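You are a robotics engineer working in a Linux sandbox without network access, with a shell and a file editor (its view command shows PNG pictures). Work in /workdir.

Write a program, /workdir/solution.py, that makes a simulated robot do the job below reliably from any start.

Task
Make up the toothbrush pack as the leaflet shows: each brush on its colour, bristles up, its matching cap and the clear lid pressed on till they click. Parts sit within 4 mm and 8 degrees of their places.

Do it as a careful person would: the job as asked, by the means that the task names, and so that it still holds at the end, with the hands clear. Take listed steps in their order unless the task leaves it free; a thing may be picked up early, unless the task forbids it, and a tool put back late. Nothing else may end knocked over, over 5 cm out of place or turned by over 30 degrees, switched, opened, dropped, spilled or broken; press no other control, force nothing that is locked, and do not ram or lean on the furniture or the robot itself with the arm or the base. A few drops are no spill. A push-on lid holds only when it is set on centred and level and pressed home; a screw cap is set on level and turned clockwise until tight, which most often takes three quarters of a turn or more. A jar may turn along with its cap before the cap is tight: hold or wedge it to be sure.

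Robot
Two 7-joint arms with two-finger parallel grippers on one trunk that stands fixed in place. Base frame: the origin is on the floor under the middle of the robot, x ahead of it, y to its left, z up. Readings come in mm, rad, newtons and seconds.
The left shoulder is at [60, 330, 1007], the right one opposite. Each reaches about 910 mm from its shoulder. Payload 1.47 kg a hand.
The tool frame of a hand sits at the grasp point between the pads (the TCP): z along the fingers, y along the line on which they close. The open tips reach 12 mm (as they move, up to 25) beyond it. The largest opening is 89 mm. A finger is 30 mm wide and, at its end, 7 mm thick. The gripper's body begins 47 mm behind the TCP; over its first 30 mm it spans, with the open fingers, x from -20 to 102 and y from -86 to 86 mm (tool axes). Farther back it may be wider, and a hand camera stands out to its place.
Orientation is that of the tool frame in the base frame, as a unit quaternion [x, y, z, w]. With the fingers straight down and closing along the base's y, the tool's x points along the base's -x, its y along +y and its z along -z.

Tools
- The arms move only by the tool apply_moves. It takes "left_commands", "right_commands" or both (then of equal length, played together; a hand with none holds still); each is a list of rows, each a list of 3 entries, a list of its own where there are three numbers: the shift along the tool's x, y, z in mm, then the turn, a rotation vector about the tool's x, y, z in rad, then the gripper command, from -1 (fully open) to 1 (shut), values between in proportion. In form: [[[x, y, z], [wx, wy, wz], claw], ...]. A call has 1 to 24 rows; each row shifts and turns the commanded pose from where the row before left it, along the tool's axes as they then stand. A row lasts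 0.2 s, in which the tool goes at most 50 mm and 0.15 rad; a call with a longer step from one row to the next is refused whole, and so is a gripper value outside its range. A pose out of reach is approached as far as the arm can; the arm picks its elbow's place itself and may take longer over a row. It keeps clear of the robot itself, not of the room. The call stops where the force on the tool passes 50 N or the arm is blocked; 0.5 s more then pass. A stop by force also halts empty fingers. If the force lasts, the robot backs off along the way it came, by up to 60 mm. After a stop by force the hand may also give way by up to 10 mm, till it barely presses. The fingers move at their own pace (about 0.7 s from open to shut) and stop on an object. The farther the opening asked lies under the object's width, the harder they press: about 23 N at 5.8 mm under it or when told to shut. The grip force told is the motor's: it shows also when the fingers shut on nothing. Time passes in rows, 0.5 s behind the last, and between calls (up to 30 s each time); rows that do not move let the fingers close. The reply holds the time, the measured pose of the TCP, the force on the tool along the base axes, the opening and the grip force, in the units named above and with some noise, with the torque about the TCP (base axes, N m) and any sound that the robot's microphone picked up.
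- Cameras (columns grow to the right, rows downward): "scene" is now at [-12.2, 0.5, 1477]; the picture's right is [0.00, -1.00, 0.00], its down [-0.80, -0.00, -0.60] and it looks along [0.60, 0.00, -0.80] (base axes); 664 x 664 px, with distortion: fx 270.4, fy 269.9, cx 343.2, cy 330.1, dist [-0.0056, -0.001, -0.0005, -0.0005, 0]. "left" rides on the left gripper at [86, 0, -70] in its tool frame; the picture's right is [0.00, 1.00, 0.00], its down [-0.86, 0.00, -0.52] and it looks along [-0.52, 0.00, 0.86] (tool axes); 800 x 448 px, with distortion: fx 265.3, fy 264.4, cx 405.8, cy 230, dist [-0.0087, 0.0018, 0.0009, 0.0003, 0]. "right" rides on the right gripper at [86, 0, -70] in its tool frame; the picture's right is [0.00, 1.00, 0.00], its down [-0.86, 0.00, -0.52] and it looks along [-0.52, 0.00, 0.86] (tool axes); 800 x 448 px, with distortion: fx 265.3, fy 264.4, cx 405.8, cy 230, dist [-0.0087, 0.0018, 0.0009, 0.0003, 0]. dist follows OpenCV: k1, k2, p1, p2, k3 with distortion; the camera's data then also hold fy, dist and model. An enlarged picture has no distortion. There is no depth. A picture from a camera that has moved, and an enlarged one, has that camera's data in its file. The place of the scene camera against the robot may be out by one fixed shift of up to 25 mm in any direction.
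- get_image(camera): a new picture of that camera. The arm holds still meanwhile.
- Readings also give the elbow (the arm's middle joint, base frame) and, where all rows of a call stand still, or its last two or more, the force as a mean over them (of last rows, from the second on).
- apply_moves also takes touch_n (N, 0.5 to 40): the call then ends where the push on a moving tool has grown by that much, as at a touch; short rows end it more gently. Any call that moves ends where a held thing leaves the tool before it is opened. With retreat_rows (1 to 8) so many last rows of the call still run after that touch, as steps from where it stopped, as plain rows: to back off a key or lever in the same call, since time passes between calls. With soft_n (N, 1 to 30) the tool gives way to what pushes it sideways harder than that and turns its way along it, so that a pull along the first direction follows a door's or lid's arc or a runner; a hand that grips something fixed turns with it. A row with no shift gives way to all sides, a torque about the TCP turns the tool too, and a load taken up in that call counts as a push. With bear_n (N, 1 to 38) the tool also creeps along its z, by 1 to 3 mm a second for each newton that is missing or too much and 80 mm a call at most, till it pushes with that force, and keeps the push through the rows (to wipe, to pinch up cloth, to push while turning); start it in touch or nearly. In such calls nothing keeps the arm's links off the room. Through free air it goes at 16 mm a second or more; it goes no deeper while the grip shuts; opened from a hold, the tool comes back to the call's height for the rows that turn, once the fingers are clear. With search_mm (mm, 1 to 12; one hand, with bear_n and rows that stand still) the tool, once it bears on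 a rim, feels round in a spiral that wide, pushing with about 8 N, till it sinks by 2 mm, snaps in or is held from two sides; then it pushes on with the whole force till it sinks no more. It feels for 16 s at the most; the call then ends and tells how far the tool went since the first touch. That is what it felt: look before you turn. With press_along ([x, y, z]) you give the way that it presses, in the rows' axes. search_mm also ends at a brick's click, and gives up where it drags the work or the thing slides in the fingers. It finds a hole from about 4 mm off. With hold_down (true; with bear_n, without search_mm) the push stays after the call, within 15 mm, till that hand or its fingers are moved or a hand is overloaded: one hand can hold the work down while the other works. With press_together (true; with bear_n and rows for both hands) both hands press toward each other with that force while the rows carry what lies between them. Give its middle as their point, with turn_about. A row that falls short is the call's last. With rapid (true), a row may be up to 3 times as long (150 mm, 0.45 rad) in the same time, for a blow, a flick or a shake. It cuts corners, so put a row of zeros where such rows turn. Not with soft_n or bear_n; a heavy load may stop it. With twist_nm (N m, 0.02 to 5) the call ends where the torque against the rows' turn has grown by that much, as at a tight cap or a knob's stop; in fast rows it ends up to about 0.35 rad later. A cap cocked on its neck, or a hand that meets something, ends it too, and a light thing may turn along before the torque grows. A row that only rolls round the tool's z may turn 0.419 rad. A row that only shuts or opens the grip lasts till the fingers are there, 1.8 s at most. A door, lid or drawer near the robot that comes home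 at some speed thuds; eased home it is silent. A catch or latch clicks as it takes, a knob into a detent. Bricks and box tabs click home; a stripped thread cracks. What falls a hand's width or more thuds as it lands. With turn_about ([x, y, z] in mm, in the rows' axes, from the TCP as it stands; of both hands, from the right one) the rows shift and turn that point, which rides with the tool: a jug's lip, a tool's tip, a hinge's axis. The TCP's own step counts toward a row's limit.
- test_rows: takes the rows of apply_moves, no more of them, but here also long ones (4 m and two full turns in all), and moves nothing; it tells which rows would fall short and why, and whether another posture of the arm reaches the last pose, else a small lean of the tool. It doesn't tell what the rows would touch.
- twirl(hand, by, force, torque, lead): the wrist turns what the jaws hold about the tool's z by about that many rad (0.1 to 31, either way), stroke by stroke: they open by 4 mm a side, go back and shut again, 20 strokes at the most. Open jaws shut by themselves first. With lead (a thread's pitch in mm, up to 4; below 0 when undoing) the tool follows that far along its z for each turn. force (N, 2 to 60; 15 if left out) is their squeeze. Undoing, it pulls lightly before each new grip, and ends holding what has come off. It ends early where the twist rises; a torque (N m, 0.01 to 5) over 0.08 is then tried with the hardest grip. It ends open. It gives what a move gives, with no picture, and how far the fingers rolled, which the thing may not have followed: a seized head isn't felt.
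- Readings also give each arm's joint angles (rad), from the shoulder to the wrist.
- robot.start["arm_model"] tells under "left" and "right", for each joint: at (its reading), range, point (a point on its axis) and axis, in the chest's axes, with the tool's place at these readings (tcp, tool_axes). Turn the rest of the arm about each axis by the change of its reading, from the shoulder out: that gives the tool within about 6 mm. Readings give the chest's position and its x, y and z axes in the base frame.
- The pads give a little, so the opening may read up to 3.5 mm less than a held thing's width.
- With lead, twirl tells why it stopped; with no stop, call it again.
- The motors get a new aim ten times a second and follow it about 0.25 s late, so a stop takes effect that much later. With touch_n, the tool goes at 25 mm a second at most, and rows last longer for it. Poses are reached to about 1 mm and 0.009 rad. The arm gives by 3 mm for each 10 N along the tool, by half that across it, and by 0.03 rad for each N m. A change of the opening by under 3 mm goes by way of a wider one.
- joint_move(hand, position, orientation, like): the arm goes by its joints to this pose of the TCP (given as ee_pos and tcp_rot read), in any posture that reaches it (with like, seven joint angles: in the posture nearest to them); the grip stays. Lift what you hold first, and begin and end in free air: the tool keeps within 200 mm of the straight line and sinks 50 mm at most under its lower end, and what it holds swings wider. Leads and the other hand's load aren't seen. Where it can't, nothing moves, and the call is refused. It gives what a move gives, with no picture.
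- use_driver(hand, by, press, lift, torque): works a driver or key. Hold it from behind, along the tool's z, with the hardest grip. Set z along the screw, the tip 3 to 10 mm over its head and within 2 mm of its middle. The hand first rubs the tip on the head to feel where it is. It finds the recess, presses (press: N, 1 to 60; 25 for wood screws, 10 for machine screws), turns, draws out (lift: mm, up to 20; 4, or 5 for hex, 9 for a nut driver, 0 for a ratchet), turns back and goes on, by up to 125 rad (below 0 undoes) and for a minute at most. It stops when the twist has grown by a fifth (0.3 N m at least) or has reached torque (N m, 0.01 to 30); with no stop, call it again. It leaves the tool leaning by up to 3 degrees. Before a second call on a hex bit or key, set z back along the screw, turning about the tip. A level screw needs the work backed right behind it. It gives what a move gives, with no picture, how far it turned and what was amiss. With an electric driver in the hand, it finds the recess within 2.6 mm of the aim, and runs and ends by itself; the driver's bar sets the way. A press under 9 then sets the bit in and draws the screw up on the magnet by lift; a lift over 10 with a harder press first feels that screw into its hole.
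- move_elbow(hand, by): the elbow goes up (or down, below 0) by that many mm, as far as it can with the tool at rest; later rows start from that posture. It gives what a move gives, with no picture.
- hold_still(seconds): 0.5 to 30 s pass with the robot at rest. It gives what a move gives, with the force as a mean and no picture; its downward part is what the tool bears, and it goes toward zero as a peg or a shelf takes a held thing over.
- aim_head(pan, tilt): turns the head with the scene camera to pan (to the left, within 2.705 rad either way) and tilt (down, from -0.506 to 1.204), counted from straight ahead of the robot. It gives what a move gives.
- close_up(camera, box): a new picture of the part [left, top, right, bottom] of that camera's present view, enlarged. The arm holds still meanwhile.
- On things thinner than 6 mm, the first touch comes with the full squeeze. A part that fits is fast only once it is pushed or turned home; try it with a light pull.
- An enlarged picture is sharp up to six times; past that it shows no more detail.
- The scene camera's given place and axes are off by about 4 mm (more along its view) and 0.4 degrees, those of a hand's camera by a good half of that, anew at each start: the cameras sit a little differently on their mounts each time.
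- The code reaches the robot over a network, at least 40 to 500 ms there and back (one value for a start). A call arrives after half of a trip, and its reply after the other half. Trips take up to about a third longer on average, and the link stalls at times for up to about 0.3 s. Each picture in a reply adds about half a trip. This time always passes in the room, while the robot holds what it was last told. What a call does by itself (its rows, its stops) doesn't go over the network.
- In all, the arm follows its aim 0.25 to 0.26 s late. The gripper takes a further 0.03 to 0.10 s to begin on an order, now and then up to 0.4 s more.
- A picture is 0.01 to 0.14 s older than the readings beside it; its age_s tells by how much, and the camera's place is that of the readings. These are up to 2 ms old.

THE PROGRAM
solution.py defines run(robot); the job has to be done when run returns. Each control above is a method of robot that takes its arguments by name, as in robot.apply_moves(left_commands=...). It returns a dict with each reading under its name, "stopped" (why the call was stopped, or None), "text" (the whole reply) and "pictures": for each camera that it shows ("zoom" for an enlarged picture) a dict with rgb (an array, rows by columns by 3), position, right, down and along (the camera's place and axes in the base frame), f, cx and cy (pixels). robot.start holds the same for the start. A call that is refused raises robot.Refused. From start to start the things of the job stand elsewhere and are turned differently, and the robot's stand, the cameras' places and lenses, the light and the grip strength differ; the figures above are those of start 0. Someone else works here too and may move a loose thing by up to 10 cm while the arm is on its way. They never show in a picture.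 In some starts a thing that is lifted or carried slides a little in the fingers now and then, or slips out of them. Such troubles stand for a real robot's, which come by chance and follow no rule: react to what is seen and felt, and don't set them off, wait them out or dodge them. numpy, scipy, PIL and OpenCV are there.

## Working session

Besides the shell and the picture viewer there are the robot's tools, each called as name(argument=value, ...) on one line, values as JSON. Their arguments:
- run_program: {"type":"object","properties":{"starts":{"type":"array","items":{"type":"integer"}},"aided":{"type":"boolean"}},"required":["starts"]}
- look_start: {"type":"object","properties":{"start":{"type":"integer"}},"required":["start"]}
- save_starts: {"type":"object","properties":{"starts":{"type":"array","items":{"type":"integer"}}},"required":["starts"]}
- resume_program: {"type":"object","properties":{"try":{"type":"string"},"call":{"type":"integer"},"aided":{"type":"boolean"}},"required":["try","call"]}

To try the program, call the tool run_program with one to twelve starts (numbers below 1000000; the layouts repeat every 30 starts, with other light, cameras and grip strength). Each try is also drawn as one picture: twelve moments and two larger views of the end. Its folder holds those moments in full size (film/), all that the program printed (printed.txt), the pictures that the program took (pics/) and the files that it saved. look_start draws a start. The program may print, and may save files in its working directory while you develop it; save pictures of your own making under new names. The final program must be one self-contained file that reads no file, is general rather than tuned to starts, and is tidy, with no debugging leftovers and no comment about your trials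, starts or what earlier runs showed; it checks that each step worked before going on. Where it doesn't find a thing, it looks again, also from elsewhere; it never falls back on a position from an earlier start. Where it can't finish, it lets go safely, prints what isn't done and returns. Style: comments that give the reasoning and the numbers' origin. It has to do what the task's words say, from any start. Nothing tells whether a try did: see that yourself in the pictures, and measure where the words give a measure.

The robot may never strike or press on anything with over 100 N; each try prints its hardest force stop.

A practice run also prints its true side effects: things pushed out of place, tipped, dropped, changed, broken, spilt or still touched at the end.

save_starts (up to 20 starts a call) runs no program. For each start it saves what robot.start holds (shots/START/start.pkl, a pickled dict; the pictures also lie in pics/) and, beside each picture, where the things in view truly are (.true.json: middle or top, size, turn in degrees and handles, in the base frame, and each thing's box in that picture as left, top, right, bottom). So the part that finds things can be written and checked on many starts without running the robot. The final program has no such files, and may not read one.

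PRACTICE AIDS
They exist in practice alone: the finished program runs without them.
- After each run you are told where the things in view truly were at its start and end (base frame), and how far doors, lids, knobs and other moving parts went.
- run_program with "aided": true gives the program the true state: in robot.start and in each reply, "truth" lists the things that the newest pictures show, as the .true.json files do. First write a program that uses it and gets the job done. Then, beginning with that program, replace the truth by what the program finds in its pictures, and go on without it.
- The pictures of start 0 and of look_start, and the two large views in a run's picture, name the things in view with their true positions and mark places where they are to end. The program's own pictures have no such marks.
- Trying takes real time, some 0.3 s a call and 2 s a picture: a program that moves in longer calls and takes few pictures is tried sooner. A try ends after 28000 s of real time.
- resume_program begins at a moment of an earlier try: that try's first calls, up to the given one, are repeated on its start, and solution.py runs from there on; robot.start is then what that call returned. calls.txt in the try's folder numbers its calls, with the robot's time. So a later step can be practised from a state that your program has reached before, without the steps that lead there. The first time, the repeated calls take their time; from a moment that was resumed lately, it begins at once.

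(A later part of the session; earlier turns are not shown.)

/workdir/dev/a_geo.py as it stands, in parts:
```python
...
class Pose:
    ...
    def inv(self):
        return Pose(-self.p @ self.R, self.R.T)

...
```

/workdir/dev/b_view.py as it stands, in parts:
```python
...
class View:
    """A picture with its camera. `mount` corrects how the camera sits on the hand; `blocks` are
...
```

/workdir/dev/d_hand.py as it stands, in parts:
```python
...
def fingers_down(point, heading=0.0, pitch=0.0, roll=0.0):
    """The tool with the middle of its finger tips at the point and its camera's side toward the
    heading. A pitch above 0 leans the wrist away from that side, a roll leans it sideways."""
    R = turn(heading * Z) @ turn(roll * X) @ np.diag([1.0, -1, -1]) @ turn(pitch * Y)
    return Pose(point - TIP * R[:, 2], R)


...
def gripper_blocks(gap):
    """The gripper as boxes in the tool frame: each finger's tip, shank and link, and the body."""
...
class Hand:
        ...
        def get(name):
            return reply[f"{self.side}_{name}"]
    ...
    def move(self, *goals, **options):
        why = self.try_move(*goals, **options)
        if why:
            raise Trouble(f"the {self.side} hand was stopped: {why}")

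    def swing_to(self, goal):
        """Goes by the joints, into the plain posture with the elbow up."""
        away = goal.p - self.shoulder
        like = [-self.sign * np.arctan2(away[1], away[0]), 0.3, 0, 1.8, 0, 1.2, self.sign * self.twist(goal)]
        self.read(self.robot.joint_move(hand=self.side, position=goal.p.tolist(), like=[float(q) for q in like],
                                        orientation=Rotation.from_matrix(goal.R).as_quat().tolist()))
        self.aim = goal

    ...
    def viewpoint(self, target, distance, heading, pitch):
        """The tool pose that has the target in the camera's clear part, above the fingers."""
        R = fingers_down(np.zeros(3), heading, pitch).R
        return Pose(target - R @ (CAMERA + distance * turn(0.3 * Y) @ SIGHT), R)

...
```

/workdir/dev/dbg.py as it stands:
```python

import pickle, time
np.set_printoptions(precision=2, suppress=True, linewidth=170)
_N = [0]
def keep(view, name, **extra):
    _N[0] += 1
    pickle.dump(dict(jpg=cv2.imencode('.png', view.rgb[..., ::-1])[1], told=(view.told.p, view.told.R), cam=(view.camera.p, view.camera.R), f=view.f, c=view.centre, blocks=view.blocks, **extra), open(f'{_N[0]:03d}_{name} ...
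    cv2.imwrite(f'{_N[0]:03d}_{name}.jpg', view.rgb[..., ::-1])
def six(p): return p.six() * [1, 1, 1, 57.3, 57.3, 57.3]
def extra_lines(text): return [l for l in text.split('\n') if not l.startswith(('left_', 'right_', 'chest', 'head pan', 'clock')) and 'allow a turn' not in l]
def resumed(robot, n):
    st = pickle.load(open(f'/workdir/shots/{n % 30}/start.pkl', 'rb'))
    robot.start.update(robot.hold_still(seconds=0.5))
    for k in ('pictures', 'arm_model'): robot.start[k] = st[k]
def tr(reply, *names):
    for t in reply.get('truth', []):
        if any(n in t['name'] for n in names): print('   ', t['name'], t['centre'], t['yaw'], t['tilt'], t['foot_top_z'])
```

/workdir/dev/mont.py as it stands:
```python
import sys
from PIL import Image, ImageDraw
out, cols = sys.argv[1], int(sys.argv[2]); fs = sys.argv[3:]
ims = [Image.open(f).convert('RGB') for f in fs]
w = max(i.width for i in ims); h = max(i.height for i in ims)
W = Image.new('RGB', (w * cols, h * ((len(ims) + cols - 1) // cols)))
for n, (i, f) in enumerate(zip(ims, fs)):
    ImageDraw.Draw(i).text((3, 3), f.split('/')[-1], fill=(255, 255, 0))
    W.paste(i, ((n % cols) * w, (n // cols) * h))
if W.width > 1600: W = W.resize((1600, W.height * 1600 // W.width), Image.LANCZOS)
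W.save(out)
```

resume_program(try="011_start2", call=279, aided=true)

```text
start 2: the program ran to its end; ended at 449 s after 38 calls; force stops 0; side effects: none; picture: runs/017_start2/film.png
truly, at the start (base frame, mm): toothbrush pack base middle [646.0, -26.0, 750.0], turned -87.0 degrees; blue toothbrush middle [750.0, 290.0, 763.0], turned 178.0 degrees; pink toothbrush middle [650.0, 294.0, 763.0], turned 178.0 degrees; green toothbrush middle [800.0, 287.0, 763.0], turned 178.0 degrees; orange toothbrush middle [700.0, 292.0, 763.0], turned 178.0 degrees; blue brush cap middle [708.0, -217.0, 754.0], turned 180.0 degrees; pink brush cap middle [808.0, -217.0, 754.0], turned 180.0 degrees; green brush cap middle [658.0, -217.0, 754.0], turned 180.0 degrees; orange brush cap middle [758.0, -217.0, 754.0], turned 180.0 degrees; pack lid middle [733.0, -334.0, 769.0], turned 0.0 degrees
truly, at the end (base frame, mm): toothbrush pack base middle [653.0, -16.0, 750.0], turned -88.0 degrees; blue toothbrush middle [607.0, -16.0, 762.0], turned -178.0 degrees; pink toothbrush middle [638.0, -16.0, 761.0], turned -178.0 degrees; green toothbrush middle [669.0, -14.0, 762.0], turned -178.0 degrees; orange toothbrush middle [700.0, -14.0, 761.0], turned -178.0 degrees; blue brush cap middle [609.0, -94.0, 756.0], turned -178.0 degrees; pink brush cap middle [808.0, -217.0, 754.0], turned 180.0 degrees; green brush cap middle [672.0, -92.0, 756.0], turned -178.0 degrees; orange brush cap middle [758.0, -217.0, 754.0], turned 180.0 degrees; pack lid middle [733.0, -334.0, 769.0], turned 0.0 degrees; cap tray middle [733.0, -297.0, 747.0], turned -90.0 degrees; toothbrush tray middle [725.0, 289.0, 747.0], turned -93.0 degrees; toothbrush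 pack leaflet middle [1024.0, 13.0, 873.0], turned -80.0 degrees
before
    toothbrush pack base [654.0, -24.0, 750.0] -88.0 0 [740.0, 761.0]
    blue toothbrush [607.0, -25.0, 762.0] -178.0 96 [745.0, 779.0]
    green toothbrush [669.0, -21.0, 761.0] -178.0 90 [753.0, 770.0]
stopped in row 17 (left hand): the force on the tool changed by as much as was asked; the commanded pose now lies on the row's line, as far along as the tool got [-34.95  -0.26   9.84] [-0.1  0.4  0.2]
touched
    toothbrush pack base [654.0, -24.0, 750.0] -88.0 0 [740.0, 761.0]
    blue toothbrush [607.0, -25.0, 762.0] -178.0 96 [745.0, 779.0]
    green toothbrush [669.0, -21.0, 761.0] -178.0 90 [753.0, 769.0]
[-34.23   1.16   9.84] [-2.3  2.1 12.7]
pressed
    toothbrush pack base [654.0, -24.0, 750.0] -88.0 0 [740.0, 761.0]
    blue toothbrush [608.0, -25.0, 762.0] -178.0 96 [745.0, 779.0]
    green toothbrush [670.0, -21.0, 761.0] -178.0 90 [753.0, 769.0]
left
    toothbrush pack base [654.0, -24.0, 750.0] -88.0 0 [740.0, 761.0]
    blue toothbrush [607.0, -25.0, 762.0] -178.0 96 [745.0, 779.0]
    green toothbrush [669.0, -22.0, 762.0] -178.0 96 [745.0, 780.0]
[-0.45  0.17  3.81]
flattened blue
    toothbrush pack base [654.0, -24.0, 750.0] -88.0 0 [740.0, 761.0]
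    blue toothbrush [607.0, -24.0, 761.0] -178.0 90 [753.0, 769.0]
    green toothbrush [669.0, -22.0, 762.0] -178.0 96 [745.0, 780.0]
[-0.28 -2.01  4.61]
drawn
    toothbrush pack base [654.0, -21.0, 750.0] -88.0 0 [740.0, 761.0]
    blue toothbrush [607.0, -20.0, 761.0] -178.0 90 [753.0, 769.0]
    green toothbrush [669.0, -19.0, 762.0] -178.0 96 [745.0, 780.0]
lifted
    toothbrush pack base [653.0, -20.0, 750.0] -88.0 0 [740.0, 761.0]
    blue toothbrush [606.0, -20.0, 762.0] -178.0 96 [745.0, 780.0]
    green toothbrush [669.0, -18.0, 762.0] -178.0 96 [745.0, 780.0]
[-1.13  0.25  5.19]
flattened green
    toothbrush pack base [654.0, -20.0, 750.0] -88.0 0 [740.0, 761.0]
    blue toothbrush [607.0, -20.0, 762.0] -178.0 96 [745.0, 780.0]
    green toothbrush [670.0, -18.0, 761.0] -178.0 90 [753.0, 769.0]
[-0.25 -1.91  5.02]
drawn
    toothbrush pack base [654.0, -18.0, 750.0] -88.0 0 [740.0, 761.0]
    blue toothbrush [607.0, -17.0, 762.0] -178.0 96 [745.0, 780.0]
    green toothbrush [669.0, -15.0, 761.0] -178.0 90 [753.0, 769.0]
lifted
    toothbrush pack base [653.0, -16.0, 750.0] -88.0 0 [740.0, 761.0]
    blue toothbrush [607.0, -16.0, 762.0] -178.0 96 [745.0, 780.0]
    green toothbrush [669.0, -14.0, 762.0] -178.0 96 [745.0, 780.0]
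```

```bash
cd /workdir && cat runs/017_start2/printed.txt | cut -c1-220
```

```text
before
    toothbrush pack base [654.0, -24.0, 750.0] -88.0 0 [740.0, 761.0]
    blue toothbrush [607.0, -25.0, 762.0] -178.0 96 [745.0, 779.0]
    green toothbrush [669.0, -21.0, 761.0] -178.0 90 [753.0, 770.0]
stopped in row 17 (left hand): the force on the tool changed by as much as was asked; the commanded pose now lies on the row's line, as far along as the tool got [-34.95  -0.26   9.84] [-0.1  0.4  0.2]
touched
    toothbrush pack base [654.0, -24.0, 750.0] -88.0 0 [740.0, 761.0]
    blue toothbrush [607.0, -25.0, 762.0] -178.0 96 [745.0, 779.0]
    green toothbrush [669.0, -21.0, 761.0] -178.0 90 [753.0, 769.0]
[-34.23   1.16   9.84] [-2.3  2.1 12.7]
pressed
    toothbrush pack base [654.0, -24.0, 750.0] -88.0 0 [740.0, 761.0]
    blue toothbrush [608.0, -25.0, 762.0] -178.0 96 [745.0, 779.0]
    green toothbrush [670.0, -21.0, 761.0] -178.0 90 [753.0, 769.0]
left
    toothbrush pack base [654.0, -24.0, 750.0] -88.0 0 [740.0, 761.0]
    blue toothbrush [607.0, -25.0, 762.0] -178.0 96 [745.0, 779.0]
    green toothbrush [669.0, -22.0, 762.0] -178.0 96 [745.0, 780.0]
[-0.45  0.17  3.81]
flattened blue
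    toothbrush pack base [654.0, -24.0, 750.0] -88.0 0 [740.0, 761.0]
    blue toothbrush [607.0, -24.0, 761.0] -178.0 90 [753.0, 769.0]
    green toothbrush [669.0, -22.0, 762.0] -178.0 96 [745.0, 780.0]
[-0.28 -2.01  4.61]
drawn
    toothbrush pack base [654.0, -21.0, 750.0] -88.0 0 [740.0, 761.0]
    blue toothbrush [607.0, -20.0, 761.0] -178.0 90 [753.0, 769.0]
    green toothbrush [669.0, -19.0, 762.0] -178.0 96 [745.0, 780.0]
lifted
    toothbrush pack base [653.0, -20.0, 750.0] -88.0 0 [740.0, 761.0]
    blue toothbrush [606.0, -20.0, 762.0] -178.0 96 [745.0, 780.0]
    green toothbrush [669.0, -18.0, 762.0] -178.0 96 [745.0, 780.0]
[-1.13  0.25  5.19]
flattened green
    toothbrush pack base [654.0, -20.0, 750.0] -88.0 0 [740.0, 761.0]
    blue toothbrush [607.0, -20.0, 762.0] -178.0 96 [745.0, 780.0]
    green toothbrush [670.0, -18.0, 761.0] -178.0 90 [753.0, 769.0]
[-0.25 -1.91  5.02]
drawn
    toothbrush pack base [654.0, -18.0, 750.0] -88.0 0 [740.0, 761.0]
    blue toothbrush [607.0, -17.0, 762.0] -178.0 96 [745.0, 780.0]
    green toothbrush [669.0, -15.0, 761.0] -178.0 90 [753.0, 769.0]
lifted
    toothbrush pack base [653.0, -16.0, 750.0] -88.0 0 [740.0, 761.0]
    blue toothbrush [607.0, -16.0, 762.0] -178.0 96 [745.0, 780.0]
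    green toothbrush [669.0, -14.0, 762.0] -178.0 96 [745.0, 780.0]
```

```bash
cd /workdir && cat > dev/e3.py <<'EOF'

def run(robot):
    L, R = Hand(robot, 'left'), Hand(robot, 'right')
    for h in (L, R):
        h.swing_to(fingers_down(np.array([430, 380 * h.sign, 950]), -np.pi / 2 * h.sign))
    for h in (L, R):
        h.move(h.viewpoint(np.array([650, 130 * h.sign, 740.]), 350, -np.pi / 2 * h.sign, 0.25))
        print(h.side, six(h.aim.inv() @ h.pose), h.joints)
    for h in (L, R):
        rep = robot.get_image(camera=h.side)
        v = View(rep['pictures'][h.side], None, [h.pose(b) for b in gripper_blocks(h.gap)])
        keep(v, 'survey' + h.side, truth=rep.get('truth'), dist=rep['pictures'][h.side].get('dist'))
EOF
cat dev/a_geo.py dev/b_view.py dev/c_model.py dev/d_hand.py dev/dbg.py dev/e3.py > solution.py
```

```text
(no output)
```

run_program(starts=[0,1,2,3,4,5,6,7,8,9], aided=true)

```text
start 0: the program ran to its end; ended at 14 s after 6 calls; force stops 0; side effects: none; picture: runs/018_start0/film.png
truly, at the start (base frame, mm): toothbrush pack base middle [698.0, 48.0, 750.0], turned -177.0 degrees; blue toothbrush middle [706.0, 277.0, 763.0], turned -177.0 degrees; pink toothbrush middle [606.0, 271.0, 763.0], turned -177.0 degrees; green toothbrush middle [755.0, 280.0, 763.0], turned -177.0 degrees; orange toothbrush middle [656.0, 274.0, 763.0], turned -177.0 degrees; blue brush cap middle [658.0, -217.0, 754.0], turned 180.0 degrees; pink brush cap middle [758.0, -217.0, 754.0], turned 180.0 degrees; green brush cap middle [608.0, -217.0, 754.0], turned 180.0 degrees; orange brush cap middle [708.0, -217.0, 754.0], turned 180.0 degrees; pack lid middle [683.0, -334.0, 769.0], turned 0.0 degrees; cap tray middle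 [683.0, -297.0, 747.0], turned -90.0 degrees
truly, at the end (base frame, mm): toothbrush pack base middle [698.0, 48.0, 750.0], turned -177.0 degrees; blue toothbrush middle [706.0, 277.0, 763.0], turned -177.0 degrees; pink toothbrush middle [606.0, 271.0, 763.0], turned -177.0 degrees; green toothbrush middle [755.0, 280.0, 763.0], turned -177.0 degrees; orange toothbrush middle [656.0, 274.0, 763.0], turned -177.0 degrees; blue brush cap middle [658.0, -217.0, 754.0], turned 180.0 degrees; pink brush cap middle [758.0, -217.0, 754.0], turned 180.0 degrees; green brush cap middle [608.0, -217.0, 754.0], turned 180.0 degrees; orange brush cap middle [708.0, -217.0, 754.0], turned 180.0 degrees; pack lid middle [683.0, -334.0, 769.0], turned 0.0 degrees; toothbrush tray middle [681.0, 274.0, 747.0], turned -87.0 degrees; cap tray middle [683.0, -297.0, 747.0], turned -90.0 degrees; toothbrush pack leaflet middle [986.0, -80.0, 873.0], turned -95.0 degrees
left [ 1.18  0.    0.96 -0.23 -0.1  -0.11] [ 0.05  0.42  0.11  1.41  0.21  1.28 -1.48]
right [ 0.39  0.6  -1.62 -0.17 -0.02  0.06] [ 0.04  0.42  0.12  1.41  0.21  1.28 -1.48]

start 1: the program ran to its end; ended at 11 s after 6 calls; force stops 0; side effects: none; picture: runs/018_start1/film.png
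truly, at the start (base frame, mm): toothbrush pack base middle [604.0, -10.0, 750.0], turned 177.0 degrees; blue toothbrush middle [712.0, 347.0, 763.0], turned 180.0 degrees; pink toothbrush middle [612.0, 348.0, 763.0], turned 180.0 degrees; green toothbrush middle [762.0, 347.0, 763.0], turned 180.0 degrees; orange toothbrush middle [662.0, 348.0, 763.0], turned 180.0 degrees; blue brush cap middle [658.0, -167.0, 754.0], turned 180.0 degrees; pink brush cap middle [758.0, -167.0, 754.0], turned 180.0 degrees; green brush cap middle [608.0, -167.0, 754.0], turned 180.0 degrees; orange brush cap middle [708.0, -167.0, 754.0], turned 180.0 degrees; pack lid middle [683.0, -284.0, 769.0], turned 0.0 degrees; cap tray middle [683.0, -247.0, 747.0], turned -90.0 degrees
truly, at the end (base frame, mm): toothbrush pack base middle [604.0, -10.0, 750.0], turned 177.0 degrees; blue toothbrush middle [712.0, 347.0, 763.0], turned 180.0 degrees; pink toothbrush middle [612.0, 348.0, 763.0], turned 180.0 degrees; green toothbrush middle [762.0, 347.0, 763.0], turned 180.0 degrees; orange toothbrush middle [662.0, 348.0, 763.0], turned 180.0 degrees; blue brush cap middle [658.0, -167.0, 754.0], turned 180.0 degrees; pink brush cap middle [758.0, -167.0, 754.0], turned 180.0 degrees; green brush cap middle [608.0, -167.0, 754.0], turned 180.0 degrees; orange brush cap middle [708.0, -167.0, 754.0], turned 180.0 degrees; pack lid middle [683.0, -284.0, 769.0], turned 0.0 degrees; cap tray middle [683.0, -247.0, 747.0], turned -90.0 degrees; toothbrush tray middle [687.0, 346.0, 747.0], turned -90.0 degrees; toothbrush pack leaflet middle [972.0, 52.0, 873.0], turned -89.0 degrees
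left [ 0.26  0.9  -0.72 -0.07 -0.26 -0.09] [ 0.04  0.42  0.12  1.41  0.2   1.28 -1.48]
right [ 0.46 -0.5  -0.26 -0.07 -0.1  -0.09] [ 0.04  0.42  0.12  1.41  0.2   1.28 -1.48]

start 2: the program ran to its end; ended at 17 s after 6 calls; force stops 0; side effects: none; picture: runs/018_start2/film.png
truly, at the start (base frame, mm): toothbrush pack base middle [646.0, -26.0, 750.0], turned -87.0 degrees; blue toothbrush middle [750.0, 290.0, 763.0], turned 178.0 degrees; pink toothbrush middle [650.0, 294.0, 763.0], turned 178.0 degrees; green toothbrush middle [800.0, 287.0, 763.0], turned 178.0 degrees; orange toothbrush middle [700.0, 292.0, 763.0], turned 178.0 degrees; blue brush cap middle [708.0, -217.0, 754.0], turned 180.0 degrees; pink brush cap middle [808.0, -217.0, 754.0], turned 180.0 degrees; green brush cap middle [658.0, -217.0, 754.0], turned 180.0 degrees; orange brush cap middle [758.0, -217.0, 754.0], turned 180.0 degrees; pack lid middle [733.0, -334.0, 769.0], turned 0.0 degrees
truly, at the end (base frame, mm): toothbrush pack base middle [646.0, -26.0, 750.0], turned -87.0 degrees; blue toothbrush middle [750.0, 290.0, 763.0], turned 178.0 degrees; pink toothbrush middle [650.0, 294.0, 763.0], turned 178.0 degrees; green toothbrush middle [800.0, 287.0, 763.0], turned 178.0 degrees; orange toothbrush middle [700.0, 292.0, 763.0], turned 178.0 degrees; blue brush cap middle [708.0, -217.0, 754.0], turned 180.0 degrees; pink brush cap middle [808.0, -217.0, 754.0], turned 180.0 degrees; green brush cap middle [658.0, -217.0, 754.0], turned 180.0 degrees; orange brush cap middle [758.0, -217.0, 754.0], turned 180.0 degrees; pack lid middle [733.0, -334.0, 769.0], turned 0.0 degrees; toothbrush tray middle [725.0, 289.0, 747.0], turned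 -92.0 degrees; cap tray middle [733.0, -297.0, 747.0], turned -90.0 degrees; toothbrush pack leaflet middle [1024.0, 13.0, 873.0], turned -80.0 degrees
left [ 0.33  0.3   1.05 -0.17 -0.02  0.06] [ 0.05  0.42  0.1   1.41  0.21  1.28 -1.49]
right [-0.56  0.5  -0.31  0.03 -0.18 -0.24] [ 0.05  0.42  0.11  1.41  0.21  1.28 -1.49]

start 3: the program ran to its end; ended at 15 s after 6 calls; force stops 0; side effects: none; picture: runs/018_start3/film.png
truly, at the start (base frame, mm): toothbrush pack base middle [664.0, 38.0, 750.0], turned 78.0 degrees; blue toothbrush middle [715.0, 349.0, 763.0], turned -172.0 degrees; pink toothbrush middle [616.0, 336.0, 763.0], turned -172.0 degrees; green toothbrush middle [765.0, 356.0, 763.0], turned -172.0 degrees; orange toothbrush middle [665.0, 342.0, 763.0], turned -172.0 degrees; blue brush cap middle [658.0, -167.0, 754.0], turned 180.0 degrees; pink brush cap middle [758.0, -167.0, 754.0], turned 180.0 degrees; green brush cap middle [608.0, -167.0, 754.0], turned 180.0 degrees; orange brush cap middle [708.0, -167.0, 754.0], turned 180.0 degrees; pack lid middle [683.0, -284.0, 769.0], turned 0.0 degrees
truly, at the end (base frame, mm): toothbrush pack base middle [664.0, 38.0, 750.0], turned 78.0 degrees; blue toothbrush middle [715.0, 349.0, 763.0], turned -172.0 degrees; pink toothbrush middle [616.0, 336.0, 763.0], turned -172.0 degrees; green toothbrush middle [765.0, 356.0, 763.0], turned -172.0 degrees; orange toothbrush middle [665.0, 342.0, 763.0], turned -172.0 degrees; blue brush cap middle [658.0, -167.0, 754.0], turned 180.0 degrees; pink brush cap middle [758.0, -167.0, 754.0], turned 180.0 degrees; green brush cap middle [608.0, -167.0, 754.0], turned 180.0 degrees; orange brush cap middle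 [708.0, -167.0, 754.0], turned 180.0 degrees; pack lid middle [683.0, -284.0, 769.0], turned 0.0 degrees; cap tray middle [683.0, -247.0, 747.0], turned -90.0 degrees; toothbrush tray middle [690.0, 344.0, 747.0], turned -82.0 degrees; toothbrush pack leaflet middle [951.0, -75.0, 873.0], turned -83.0 degrees
left [ 0.34 -1.1  -0.6  -0.24 -0.11 -0.03] [ 0.04  0.43  0.12  1.4   0.21  1.29 -1.48]
right [-1.27 -1.6   0.85 -0.08 -0.11 -0.01] [ 0.05  0.41  0.1   1.42  0.21  1.27 -1.49]

start 4: the program ran to its end; ended at 19 s after 6 calls; force stops 0; side effects: none; picture: runs/018_start4/film.png
truly, at the start (base frame, mm): toothbrush pack base middle [664.0, -76.0, 750.0], turned 77.0 degrees; blue toothbrush middle [748.0, 229.0, 763.0], turned 175.0 degrees; pink toothbrush middle [648.0, 237.0, 763.0], turned 175.0 degrees; green toothbrush middle [798.0, 225.0, 763.0], turned 175.0 degrees; orange toothbrush middle [698.0, 233.0, 763.0], turned 175.0 degrees; blue brush cap middle [708.0, -267.0, 754.0], turned 180.0 degrees; pink brush cap middle [808.0, -267.0, 754.0], turned 180.0 degrees; green brush cap middle [658.0, -267.0, 754.0], turned 180.0 degrees; orange brush cap middle [758.0, -267.0, 754.0], turned 180.0 degrees; pack lid middle [733.0, -384.0, 769.0], turned 0.0 degrees
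truly, at the end (base frame, mm): toothbrush pack base middle [664.0, -76.0, 750.0], turned 77.0 degrees; blue toothbrush middle [748.0, 229.0, 763.0], turned 175.0 degrees; pink toothbrush middle [648.0, 237.0, 763.0], turned 175.0 degrees; green toothbrush middle [798.0, 225.0, 763.0], turned 175.0 degrees; orange toothbrush middle [698.0, 233.0, 763.0], turned 175.0 degrees; blue brush cap middle [708.0, -267.0, 754.0], turned 180.0 degrees; pink brush cap middle [808.0, -267.0, 754.0], turned 180.0 degrees; green brush cap middle [658.0, -267.0, 754.0], turned 180.0 degrees; orange brush cap middle [758.0, -267.0, 754.0], turned 180.0 degrees; pack lid middle [733.0, -384.0, 769.0], turned 0.0 degrees; toothbrush tray middle [723.0, 229.0, 747.0], turned -95.0 degrees; cap tray middle [733.0, -347.0, 747.0], turned -90.0 degrees; toothbrush pack leaflet middle [1021.0, -114.0, 873.0], turned -95.0 degrees
left [-0.76 -1.1   0.46 -0.17 -0.02  0.06] [ 0.04  0.43  0.12  1.4   0.21  1.28 -1.48]
right [ 0.48 -0.8  -0.35  0.24 -0.11  0.03] [ 0.04  0.42  0.11  1.41  0.21  1.29 -1.48]

start 5: the program ran to its end; ended at 11 s after 6 calls; force stops 0; side effects: none; picture: runs/018_start5/film.png
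truly, at the start (base frame, mm): toothbrush pack base middle [698.0, -107.0, 750.0], turned 171.0 degrees; blue toothbrush middle [749.0, 168.0, 763.0], turned 174.0 degrees; pink toothbrush middle [650.0, 178.0, 763.0], turned 174.0 degrees; green toothbrush middle [799.0, 163.0, 763.0], turned 174.0 degrees; orange toothbrush middle [700.0, 173.0, 763.0], turned 174.0 degrees; blue brush cap middle [709.0, -340.0, 754.0], turned 170.0 degrees; pink brush cap middle [807.0, -358.0, 754.0], turned 170.0 degrees; green brush cap middle [659.0, -331.0, 754.0], turned 170.0 degrees; orange brush cap middle [758.0, -349.0, 754.0], turned 170.0 degrees; pack lid middle [713.0, -460.0, 769.0], turned -10.0 degrees; cap tray middle [719.0, -423.0, 747.0], turned -100.0 degrees; toothbrush tray middle [724.0, 169.0, 747.0], turned -96.0 degrees
truly, at the end (base frame, mm): toothbrush pack base middle [698.0, -107.0, 750.0], turned 171.0 degrees; blue toothbrush middle [749.0, 168.0, 763.0], turned 174.0 degrees; pink toothbrush middle [650.0, 178.0, 763.0], turned 174.0 degrees; green toothbrush middle [799.0, 163.0, 763.0], turned 174.0 degrees; orange toothbrush middle [700.0, 173.0, 763.0], turned 174.0 degrees; blue brush cap middle [709.0, -340.0, 754.0], turned 170.0 degrees; pink brush cap middle [807.0, -358.0, 754.0], turned 170.0 degrees; green brush cap middle [659.0, -331.0, 754.0], turned 170.0 degrees; orange brush cap middle [758.0, -349.0, 754.0], turned 170.0 degrees; pack lid middle [713.0, -460.0, 769.0], turned -10.0 degrees; toothbrush tray middle [724.0, 169.0, 747.0], turned -96.0 degrees; cap tray middle [719.0, -423.0, 747.0], turned -100.0 degrees; toothbrush pack leaflet middle [1033.0, -211.0, 873.0], turned -74.0 degrees
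left [-0.01  0.2  -0.07  0.03 -0.02 -0.24] [ 0.04  0.42  0.12  1.41  0.21  1.28 -1.48]
right [-0.27 -0.2   0.18  0.06 -0.11  0.17] [ 0.04  0.42  0.12  1.41  0.2   1.28 -1.48]

start 6: the program ran to its end; ended at 19 s after 6 calls; force stops 0; side effects: none; picture: runs/018_start6/film.png
truly, at the start (base frame, mm): toothbrush pack base middle [666.0, -71.0, 750.0], turned -145.0 degrees; blue toothbrush middle [725.0, 227.0, 763.0], turned 173.0 degrees; pink toothbrush middle [626.0, 239.0, 763.0], turned 173.0 degrees; green toothbrush middle [775.0, 222.0, 763.0], turned 173.0 degrees; orange toothbrush middle [675.0, 233.0, 763.0], turned 173.0 degrees; blue brush cap middle [658.0, -267.0, 754.0], turned 180.0 degrees; pink brush cap middle [758.0, -267.0, 754.0], turned 180.0 degrees; green brush cap middle [608.0, -267.0, 754.0], turned 180.0 degrees; orange brush cap middle [708.0, -267.0, 754.0], turned 180.0 degrees; pack lid middle [683.0, -384.0, 769.0], turned 0.0 degrees; blue tray middle [763.0, 733.0, 755.0], turned -90.0 degrees
truly, at the end (base frame, mm): toothbrush pack base middle [666.0, -71.0, 750.0], turned -145.0 degrees; blue toothbrush middle [725.0, 227.0, 763.0], turned 173.0 degrees; pink toothbrush middle [626.0, 239.0, 763.0], turned 173.0 degrees; green toothbrush middle [775.0, 222.0, 763.0], turned 173.0 degrees; orange toothbrush middle [675.0, 233.0, 763.0], turned 173.0 degrees; blue brush cap middle [658.0, -267.0, 754.0], turned 180.0 degrees; pink brush cap middle [758.0, -267.0, 754.0], turned 180.0 degrees; green brush cap middle [608.0, -267.0, 754.0], turned 180.0 degrees; orange brush cap middle [708.0, -267.0, 754.0], turned 180.0 degrees; pack lid middle [683.0, -384.0, 769.0], turned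 0.0 degrees; toothbrush tray middle [700.0, 229.0, 747.0], turned -97.0 degrees; cap tray middle [683.0, -347.0, 747.0], turned -90.0 degrees; toothbrush pack leaflet middle [968.0, -38.0, 873.0], turned -88.0 degrees
left [-3.46 -1.2   0.91  0.15 -0.02  0.1 ] [ 0.04  0.42  0.11  1.41  0.21  1.28 -1.49]
right [ 0.41  0.4  -0.48 -0.16 -0.03 -0.02] [ 0.04  0.42  0.11  1.41  0.21  1.28 -1.48]

start 7: the program ran to its end; ended at 11 s after 6 calls; force stops 0; side effects: none; picture: runs/018_start7/film.png
truly, at the start (base frame, mm): toothbrush pack base middle [625.0, -77.0, 750.0], turned -99.0 degrees; blue toothbrush middle [685.0, 203.0, 763.0], turned 166.0 degrees; pink toothbrush middle [588.0, 227.0, 763.0], turned 166.0 degrees; green toothbrush middle [734.0, 191.0, 763.0], turned 166.0 degrees; orange toothbrush middle [637.0, 215.0, 763.0], turned 166.0 degrees; blue brush cap middle [658.0, -267.0, 754.0], turned 180.0 degrees; pink brush cap middle [758.0, -267.0, 754.0], turned 180.0 degrees; green brush cap middle [608.0, -267.0, 754.0], turned 180.0 degrees; orange brush cap middle [708.0, -267.0, 754.0], turned 180.0 degrees; pack lid middle [683.0, -384.0, 769.0], turned 0.0 degrees
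truly, at the end (base frame, mm): toothbrush pack base middle [625.0, -77.0, 750.0], turned -99.0 degrees; blue toothbrush middle [685.0, 203.0, 763.0], turned 166.0 degrees; pink toothbrush middle [588.0, 227.0, 763.0], turned 166.0 degrees; green toothbrush middle [734.0, 191.0, 763.0], turned 166.0 degrees; orange toothbrush middle [637.0, 215.0, 763.0], turned 166.0 degrees; blue brush cap middle [658.0, -267.0, 754.0], turned 180.0 degrees; pink brush cap middle [758.0, -267.0, 754.0], turned 180.0 degrees; green brush cap middle [608.0, -267.0, 754.0], turned 180.0 degrees; orange brush cap middle [708.0, -267.0, 754.0], turned 180.0 degrees; pack lid middle [683.0, -384.0, 769.0], turned 0.0 degrees; toothbrush tray middle [660.0, 208.0, 747.0], turned -104.0 degrees; cap tray middle [683.0, -347.0, 747.0], turned -90.0 degrees; toothbrush pack leaflet middle [946.0, -164.0, 873.0], turned -87.0 degrees
left [-2.37  1.2   1.91  0.24 -0.11  0.03] [ 0.04  0.41  0.12  1.43  0.21  1.27 -1.49]
right [ 0.9  -0.6  -1.59 -0.17 -0.02  0.06] [ 0.04  0.41  0.11  1.42  0.21  1.28 -1.48]

start 8: the program ran to its end; ended at 17 s after 6 calls; force stops 0; side effects: none; picture: runs/018_start8/film.png
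truly, at the start (base frame, mm): toothbrush pack base middle [763.0, 83.0, 750.0], turned 86.0 degrees; blue toothbrush middle [714.0, 355.0, 763.0], turned -178.0 degrees; pink toothbrush middle [614.0, 352.0, 763.0], turned -178.0 degrees; green toothbrush middle [764.0, 357.0, 763.0], turned -178.0 degrees; orange toothbrush middle [664.0, 353.0, 763.0], turned -178.0 degrees; blue brush cap middle [658.0, -167.0, 754.0], turned -180.0 degrees; pink brush cap middle [758.0, -167.0, 754.0], turned 180.0 degrees; green brush cap middle [608.0, -167.0, 754.0], turned 180.0 degrees; orange brush cap middle [708.0, -167.0, 754.0], turned 180.0 degrees; pack lid middle [683.0, -284.0, 769.0], turned 0.0 degrees
truly, at the end (base frame, mm): toothbrush pack base middle [763.0, 83.0, 750.0], turned 86.0 degrees; blue toothbrush middle [714.0, 355.0, 763.0], turned -178.0 degrees; pink toothbrush middle [614.0, 352.0, 763.0], turned -178.0 degrees; green toothbrush middle [764.0, 357.0, 763.0], turned -178.0 degrees; orange toothbrush middle [664.0, 353.0, 763.0], turned -178.0 degrees; blue brush cap middle [658.0, -167.0, 754.0], turned -180.0 degrees; pink brush cap middle [758.0, -167.0, 754.0], turned 180.0 degrees; green brush cap middle [608.0, -167.0, 754.0], turned 180.0 degrees; orange brush cap middle [708.0, -167.0, 754.0], turned 180.0 degrees; pack lid middle [683.0, -284.0, 769.0], turned 0.0 degrees; cap tray middle [683.0, -247.0, 747.0], turned -90.0 degrees; toothbrush tray middle [689.0, 353.0, 747.0], turned -88.0 degrees; toothbrush pack leaflet middle [986.0, 29.0, 873.0], turned -87.0 degrees
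left [-1.38 -1.5  -1.14 -0.01  0.14  0.08] [ 0.06  0.43  0.09  1.4   0.22  1.29 -1.49]
right [ 0.99 -0.6  -0.74  0.16 -0.19  0.02] [ 0.05  0.42  0.1   1.4   0.21  1.29 -1.48]

start 9: the program ran to its end; ended at 14 s after 6 calls; force stops 0; side effects: none; picture: runs/018_start9/film.png
truly, at the start (base frame, mm): toothbrush pack base middle [693.0, -1.0, 750.0], turned 166.0 degrees; blue toothbrush middle [694.0, 281.0, 763.0], turned -159.0 degrees; pink toothbrush middle [600.0, 245.0, 763.0], turned -159.0 degrees; green toothbrush middle [740.0, 299.0, 763.0], turned -159.0 degrees; orange toothbrush middle [647.0, 263.0, 763.0], turned -159.0 degrees; blue brush cap middle [658.0, -217.0, 754.0], turned 180.0 degrees; pink brush cap middle [758.0, -217.0, 754.0], turned 180.0 degrees; green brush cap middle [608.0, -217.0, 754.0], turned 180.0 degrees; orange brush cap middle [708.0, -217.0, 754.0], turned 180.0 degrees; pack lid middle [683.0, -334.0, 769.0], turned 0.0 degrees; cap tray middle [683.0, -297.0, 747.0], turned -90.0 degrees; toothbrush tray middle [671.0, 271.0, 747.0], turned -69.0 degrees; toothbrush pack leaflet middle [982.0, -132.0, 873.0], turned -87.0 degrees
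truly, at the end (base frame, mm): toothbrush pack base middle [693.0, -1.0, 750.0], turned 166.0 degrees; blue toothbrush middle [694.0, 281.0, 763.0], turned -159.0 degrees; pink toothbrush middle [600.0, 245.0, 763.0], turned -159.0 degrees; green toothbrush middle [740.0, 299.0, 763.0], turned -159.0 degrees; orange toothbrush middle [647.0, 263.0, 763.0], turned -159.0 degrees; blue brush cap middle [658.0, -217.0, 754.0], turned 180.0 degrees; pink brush cap middle [758.0, -217.0, 754.0], turned 180.0 degrees; green brush cap middle [608.0, -217.0, 754.0], turned 180.0 degrees; orange brush cap middle [708.0, -217.0, 754.0], turned 180.0 degrees; pack lid middle [683.0, -334.0, 769.0], turned 0.0 degrees; toothbrush tray middle [671.0, 271.0, 747.0], turned -69.0 degrees; cap tray middle [683.0, -297.0, 747.0], turned -90.0 degrees; toothbrush pack leaflet middle [982.0, -132.0, 873.0], turned -87.0 degrees
left [-0.13 -0.4  -0.41  0.13 -0.02  0.26] [ 0.04  0.42  0.11  1.41  0.21  1.28 -1.49]
right [1.2  0.   0.86 0.07 0.06 0.09] [ 0.04  0.42  0.13  1.41  0.2   1.28 -1.48]
```

```bash
cd /workdir; python3 dev/mont.py m1.png 4 runs/0{18,19,20,21,22,23,24,25,26,27}_*/*survey*.jpg
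```

```text
Traceback (most recent call last):
  File "/workdir/dev/mont.py", line 4, in <module>
    ims = [Image.open(f).convert('RGB') for f in fs]
           ~~~~~~~~~~^^^
    fp = builtins.open(filename, "rb")
FileNotFoundError: [Errno 2] No such file or directory: 'runs/019_*/*survey*.jpg'
```

View /workdir/m1.png

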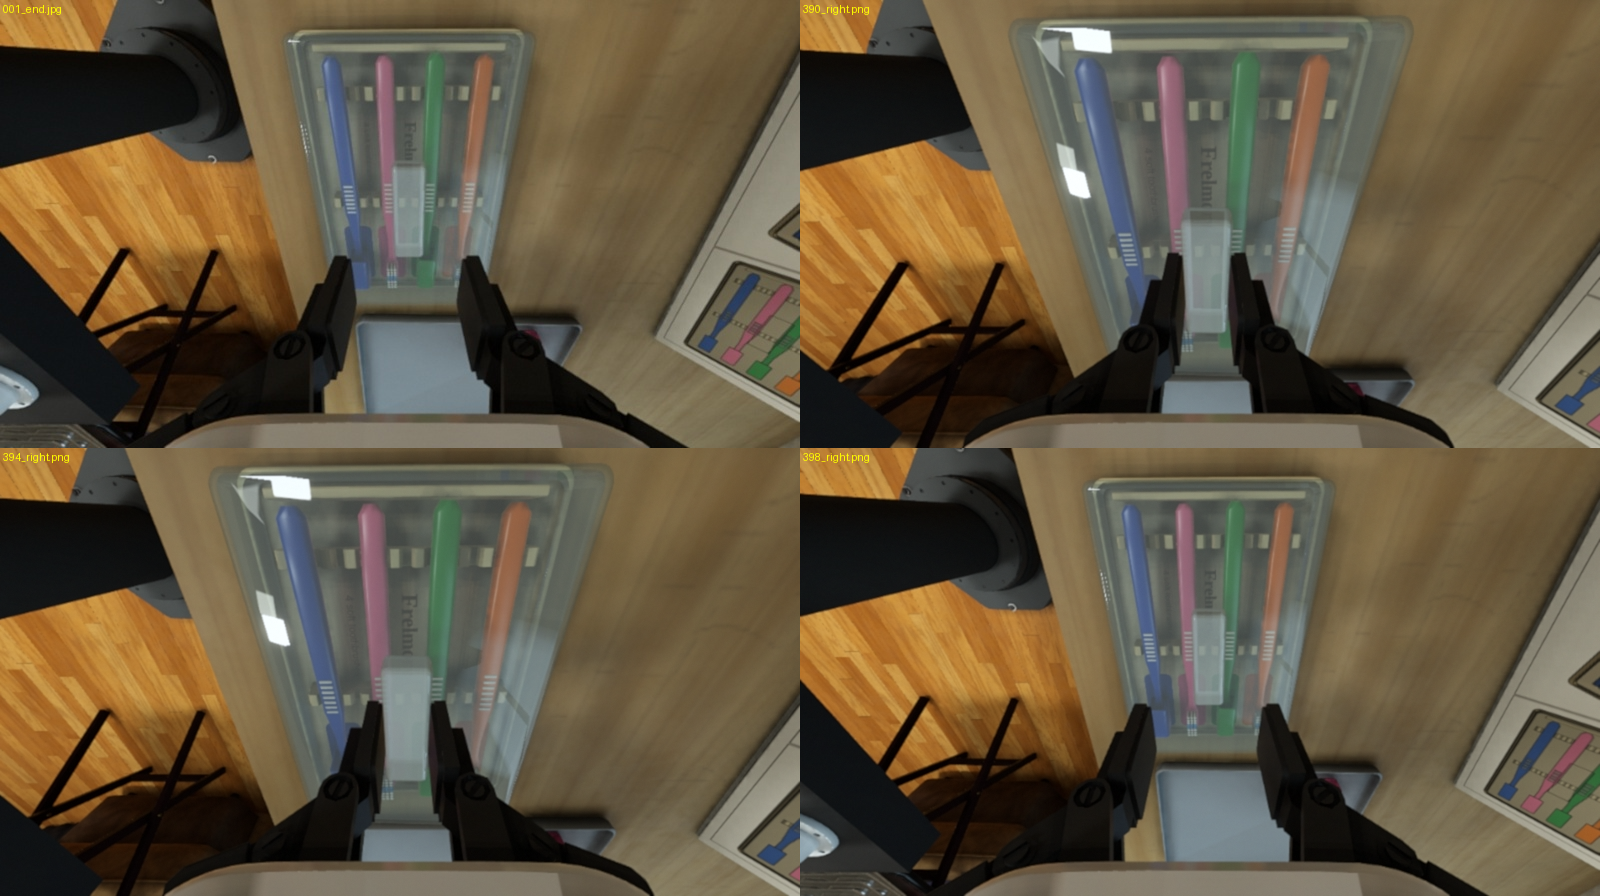

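```bash
cd /workdir && python3 dev/mont.py m1.png 4 runs/018_*/*survey*.jpg; sed -i '/print(h.side, six/d' dev/e3.py; cat dev/a_geo.py dev/b_view.py dev/c_model.py dev/d_hand.py dev/dbg.py dev/e3.py > solution.py
```

```text
(no output)
```

View /workdir/m1.png

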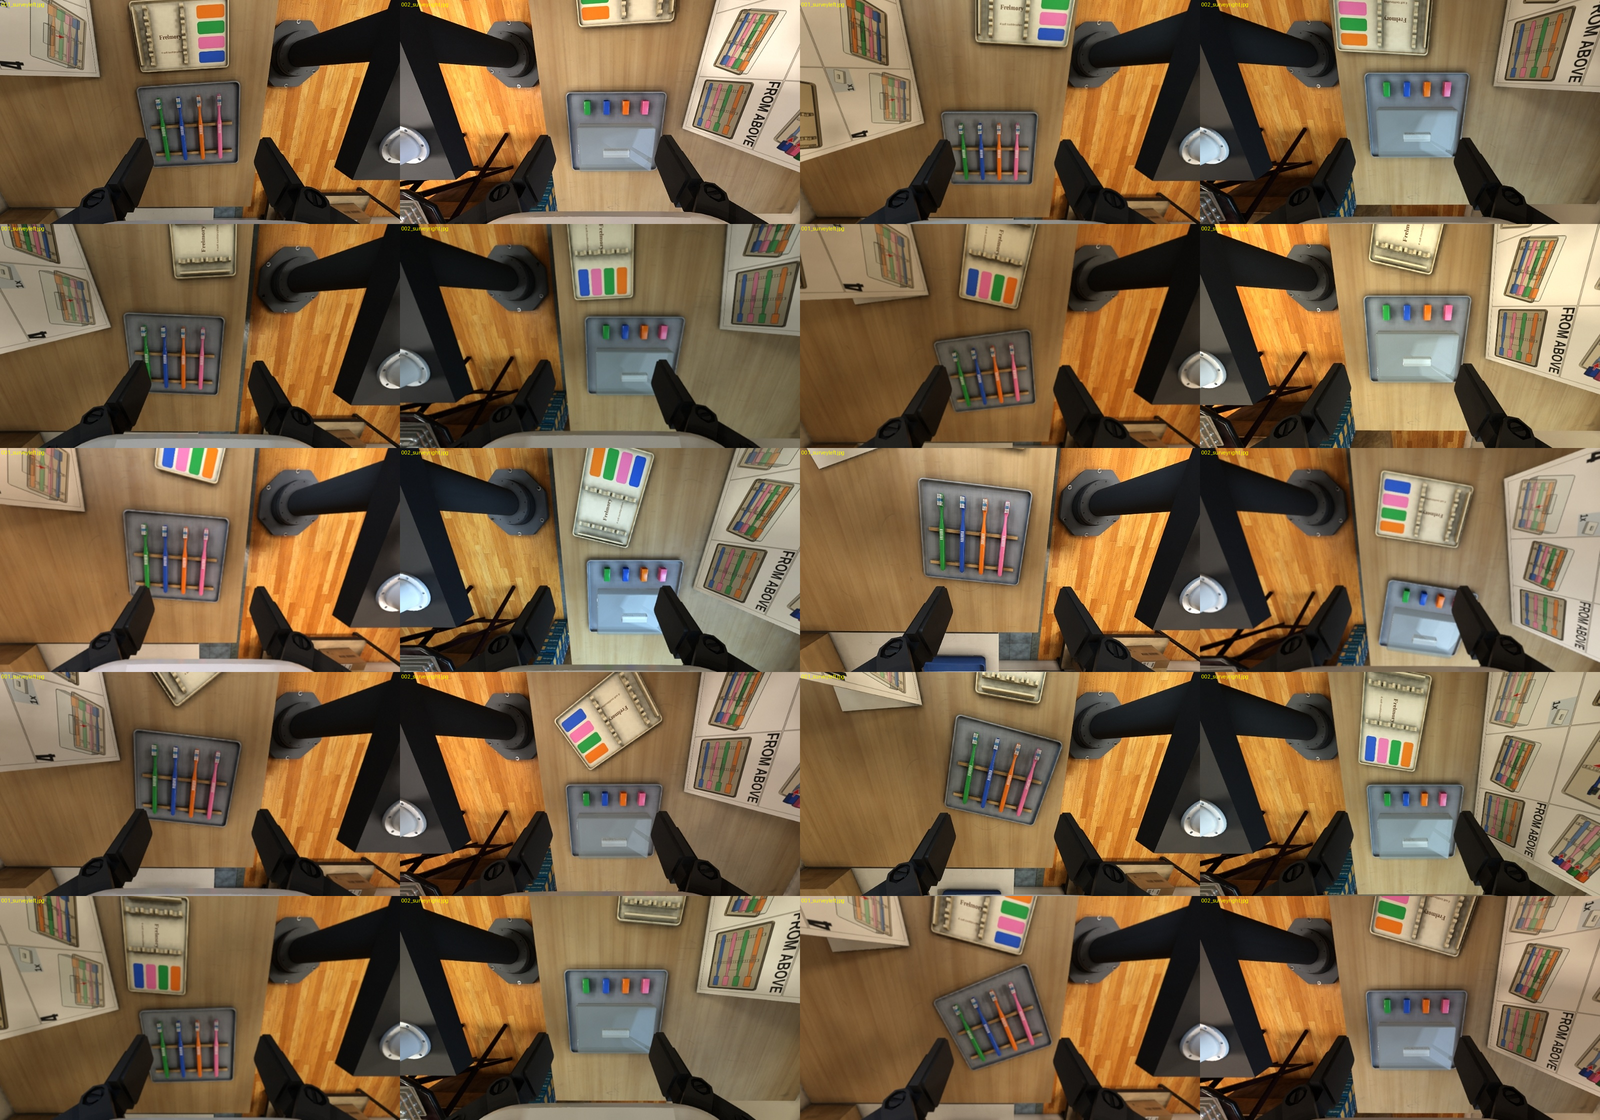

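```bash
cd /workdir && sed -i 's/\[650, 130 \* h.sign, 740.\]), 350/[695, 115 * h.sign, 740.]), 340/' dev/e3.py; cat dev/a_geo.py dev/b_view.py dev/c_model.py dev/d_hand.py dev/dbg.py dev/e3.py > solution.py
```

```text
(no output)
```

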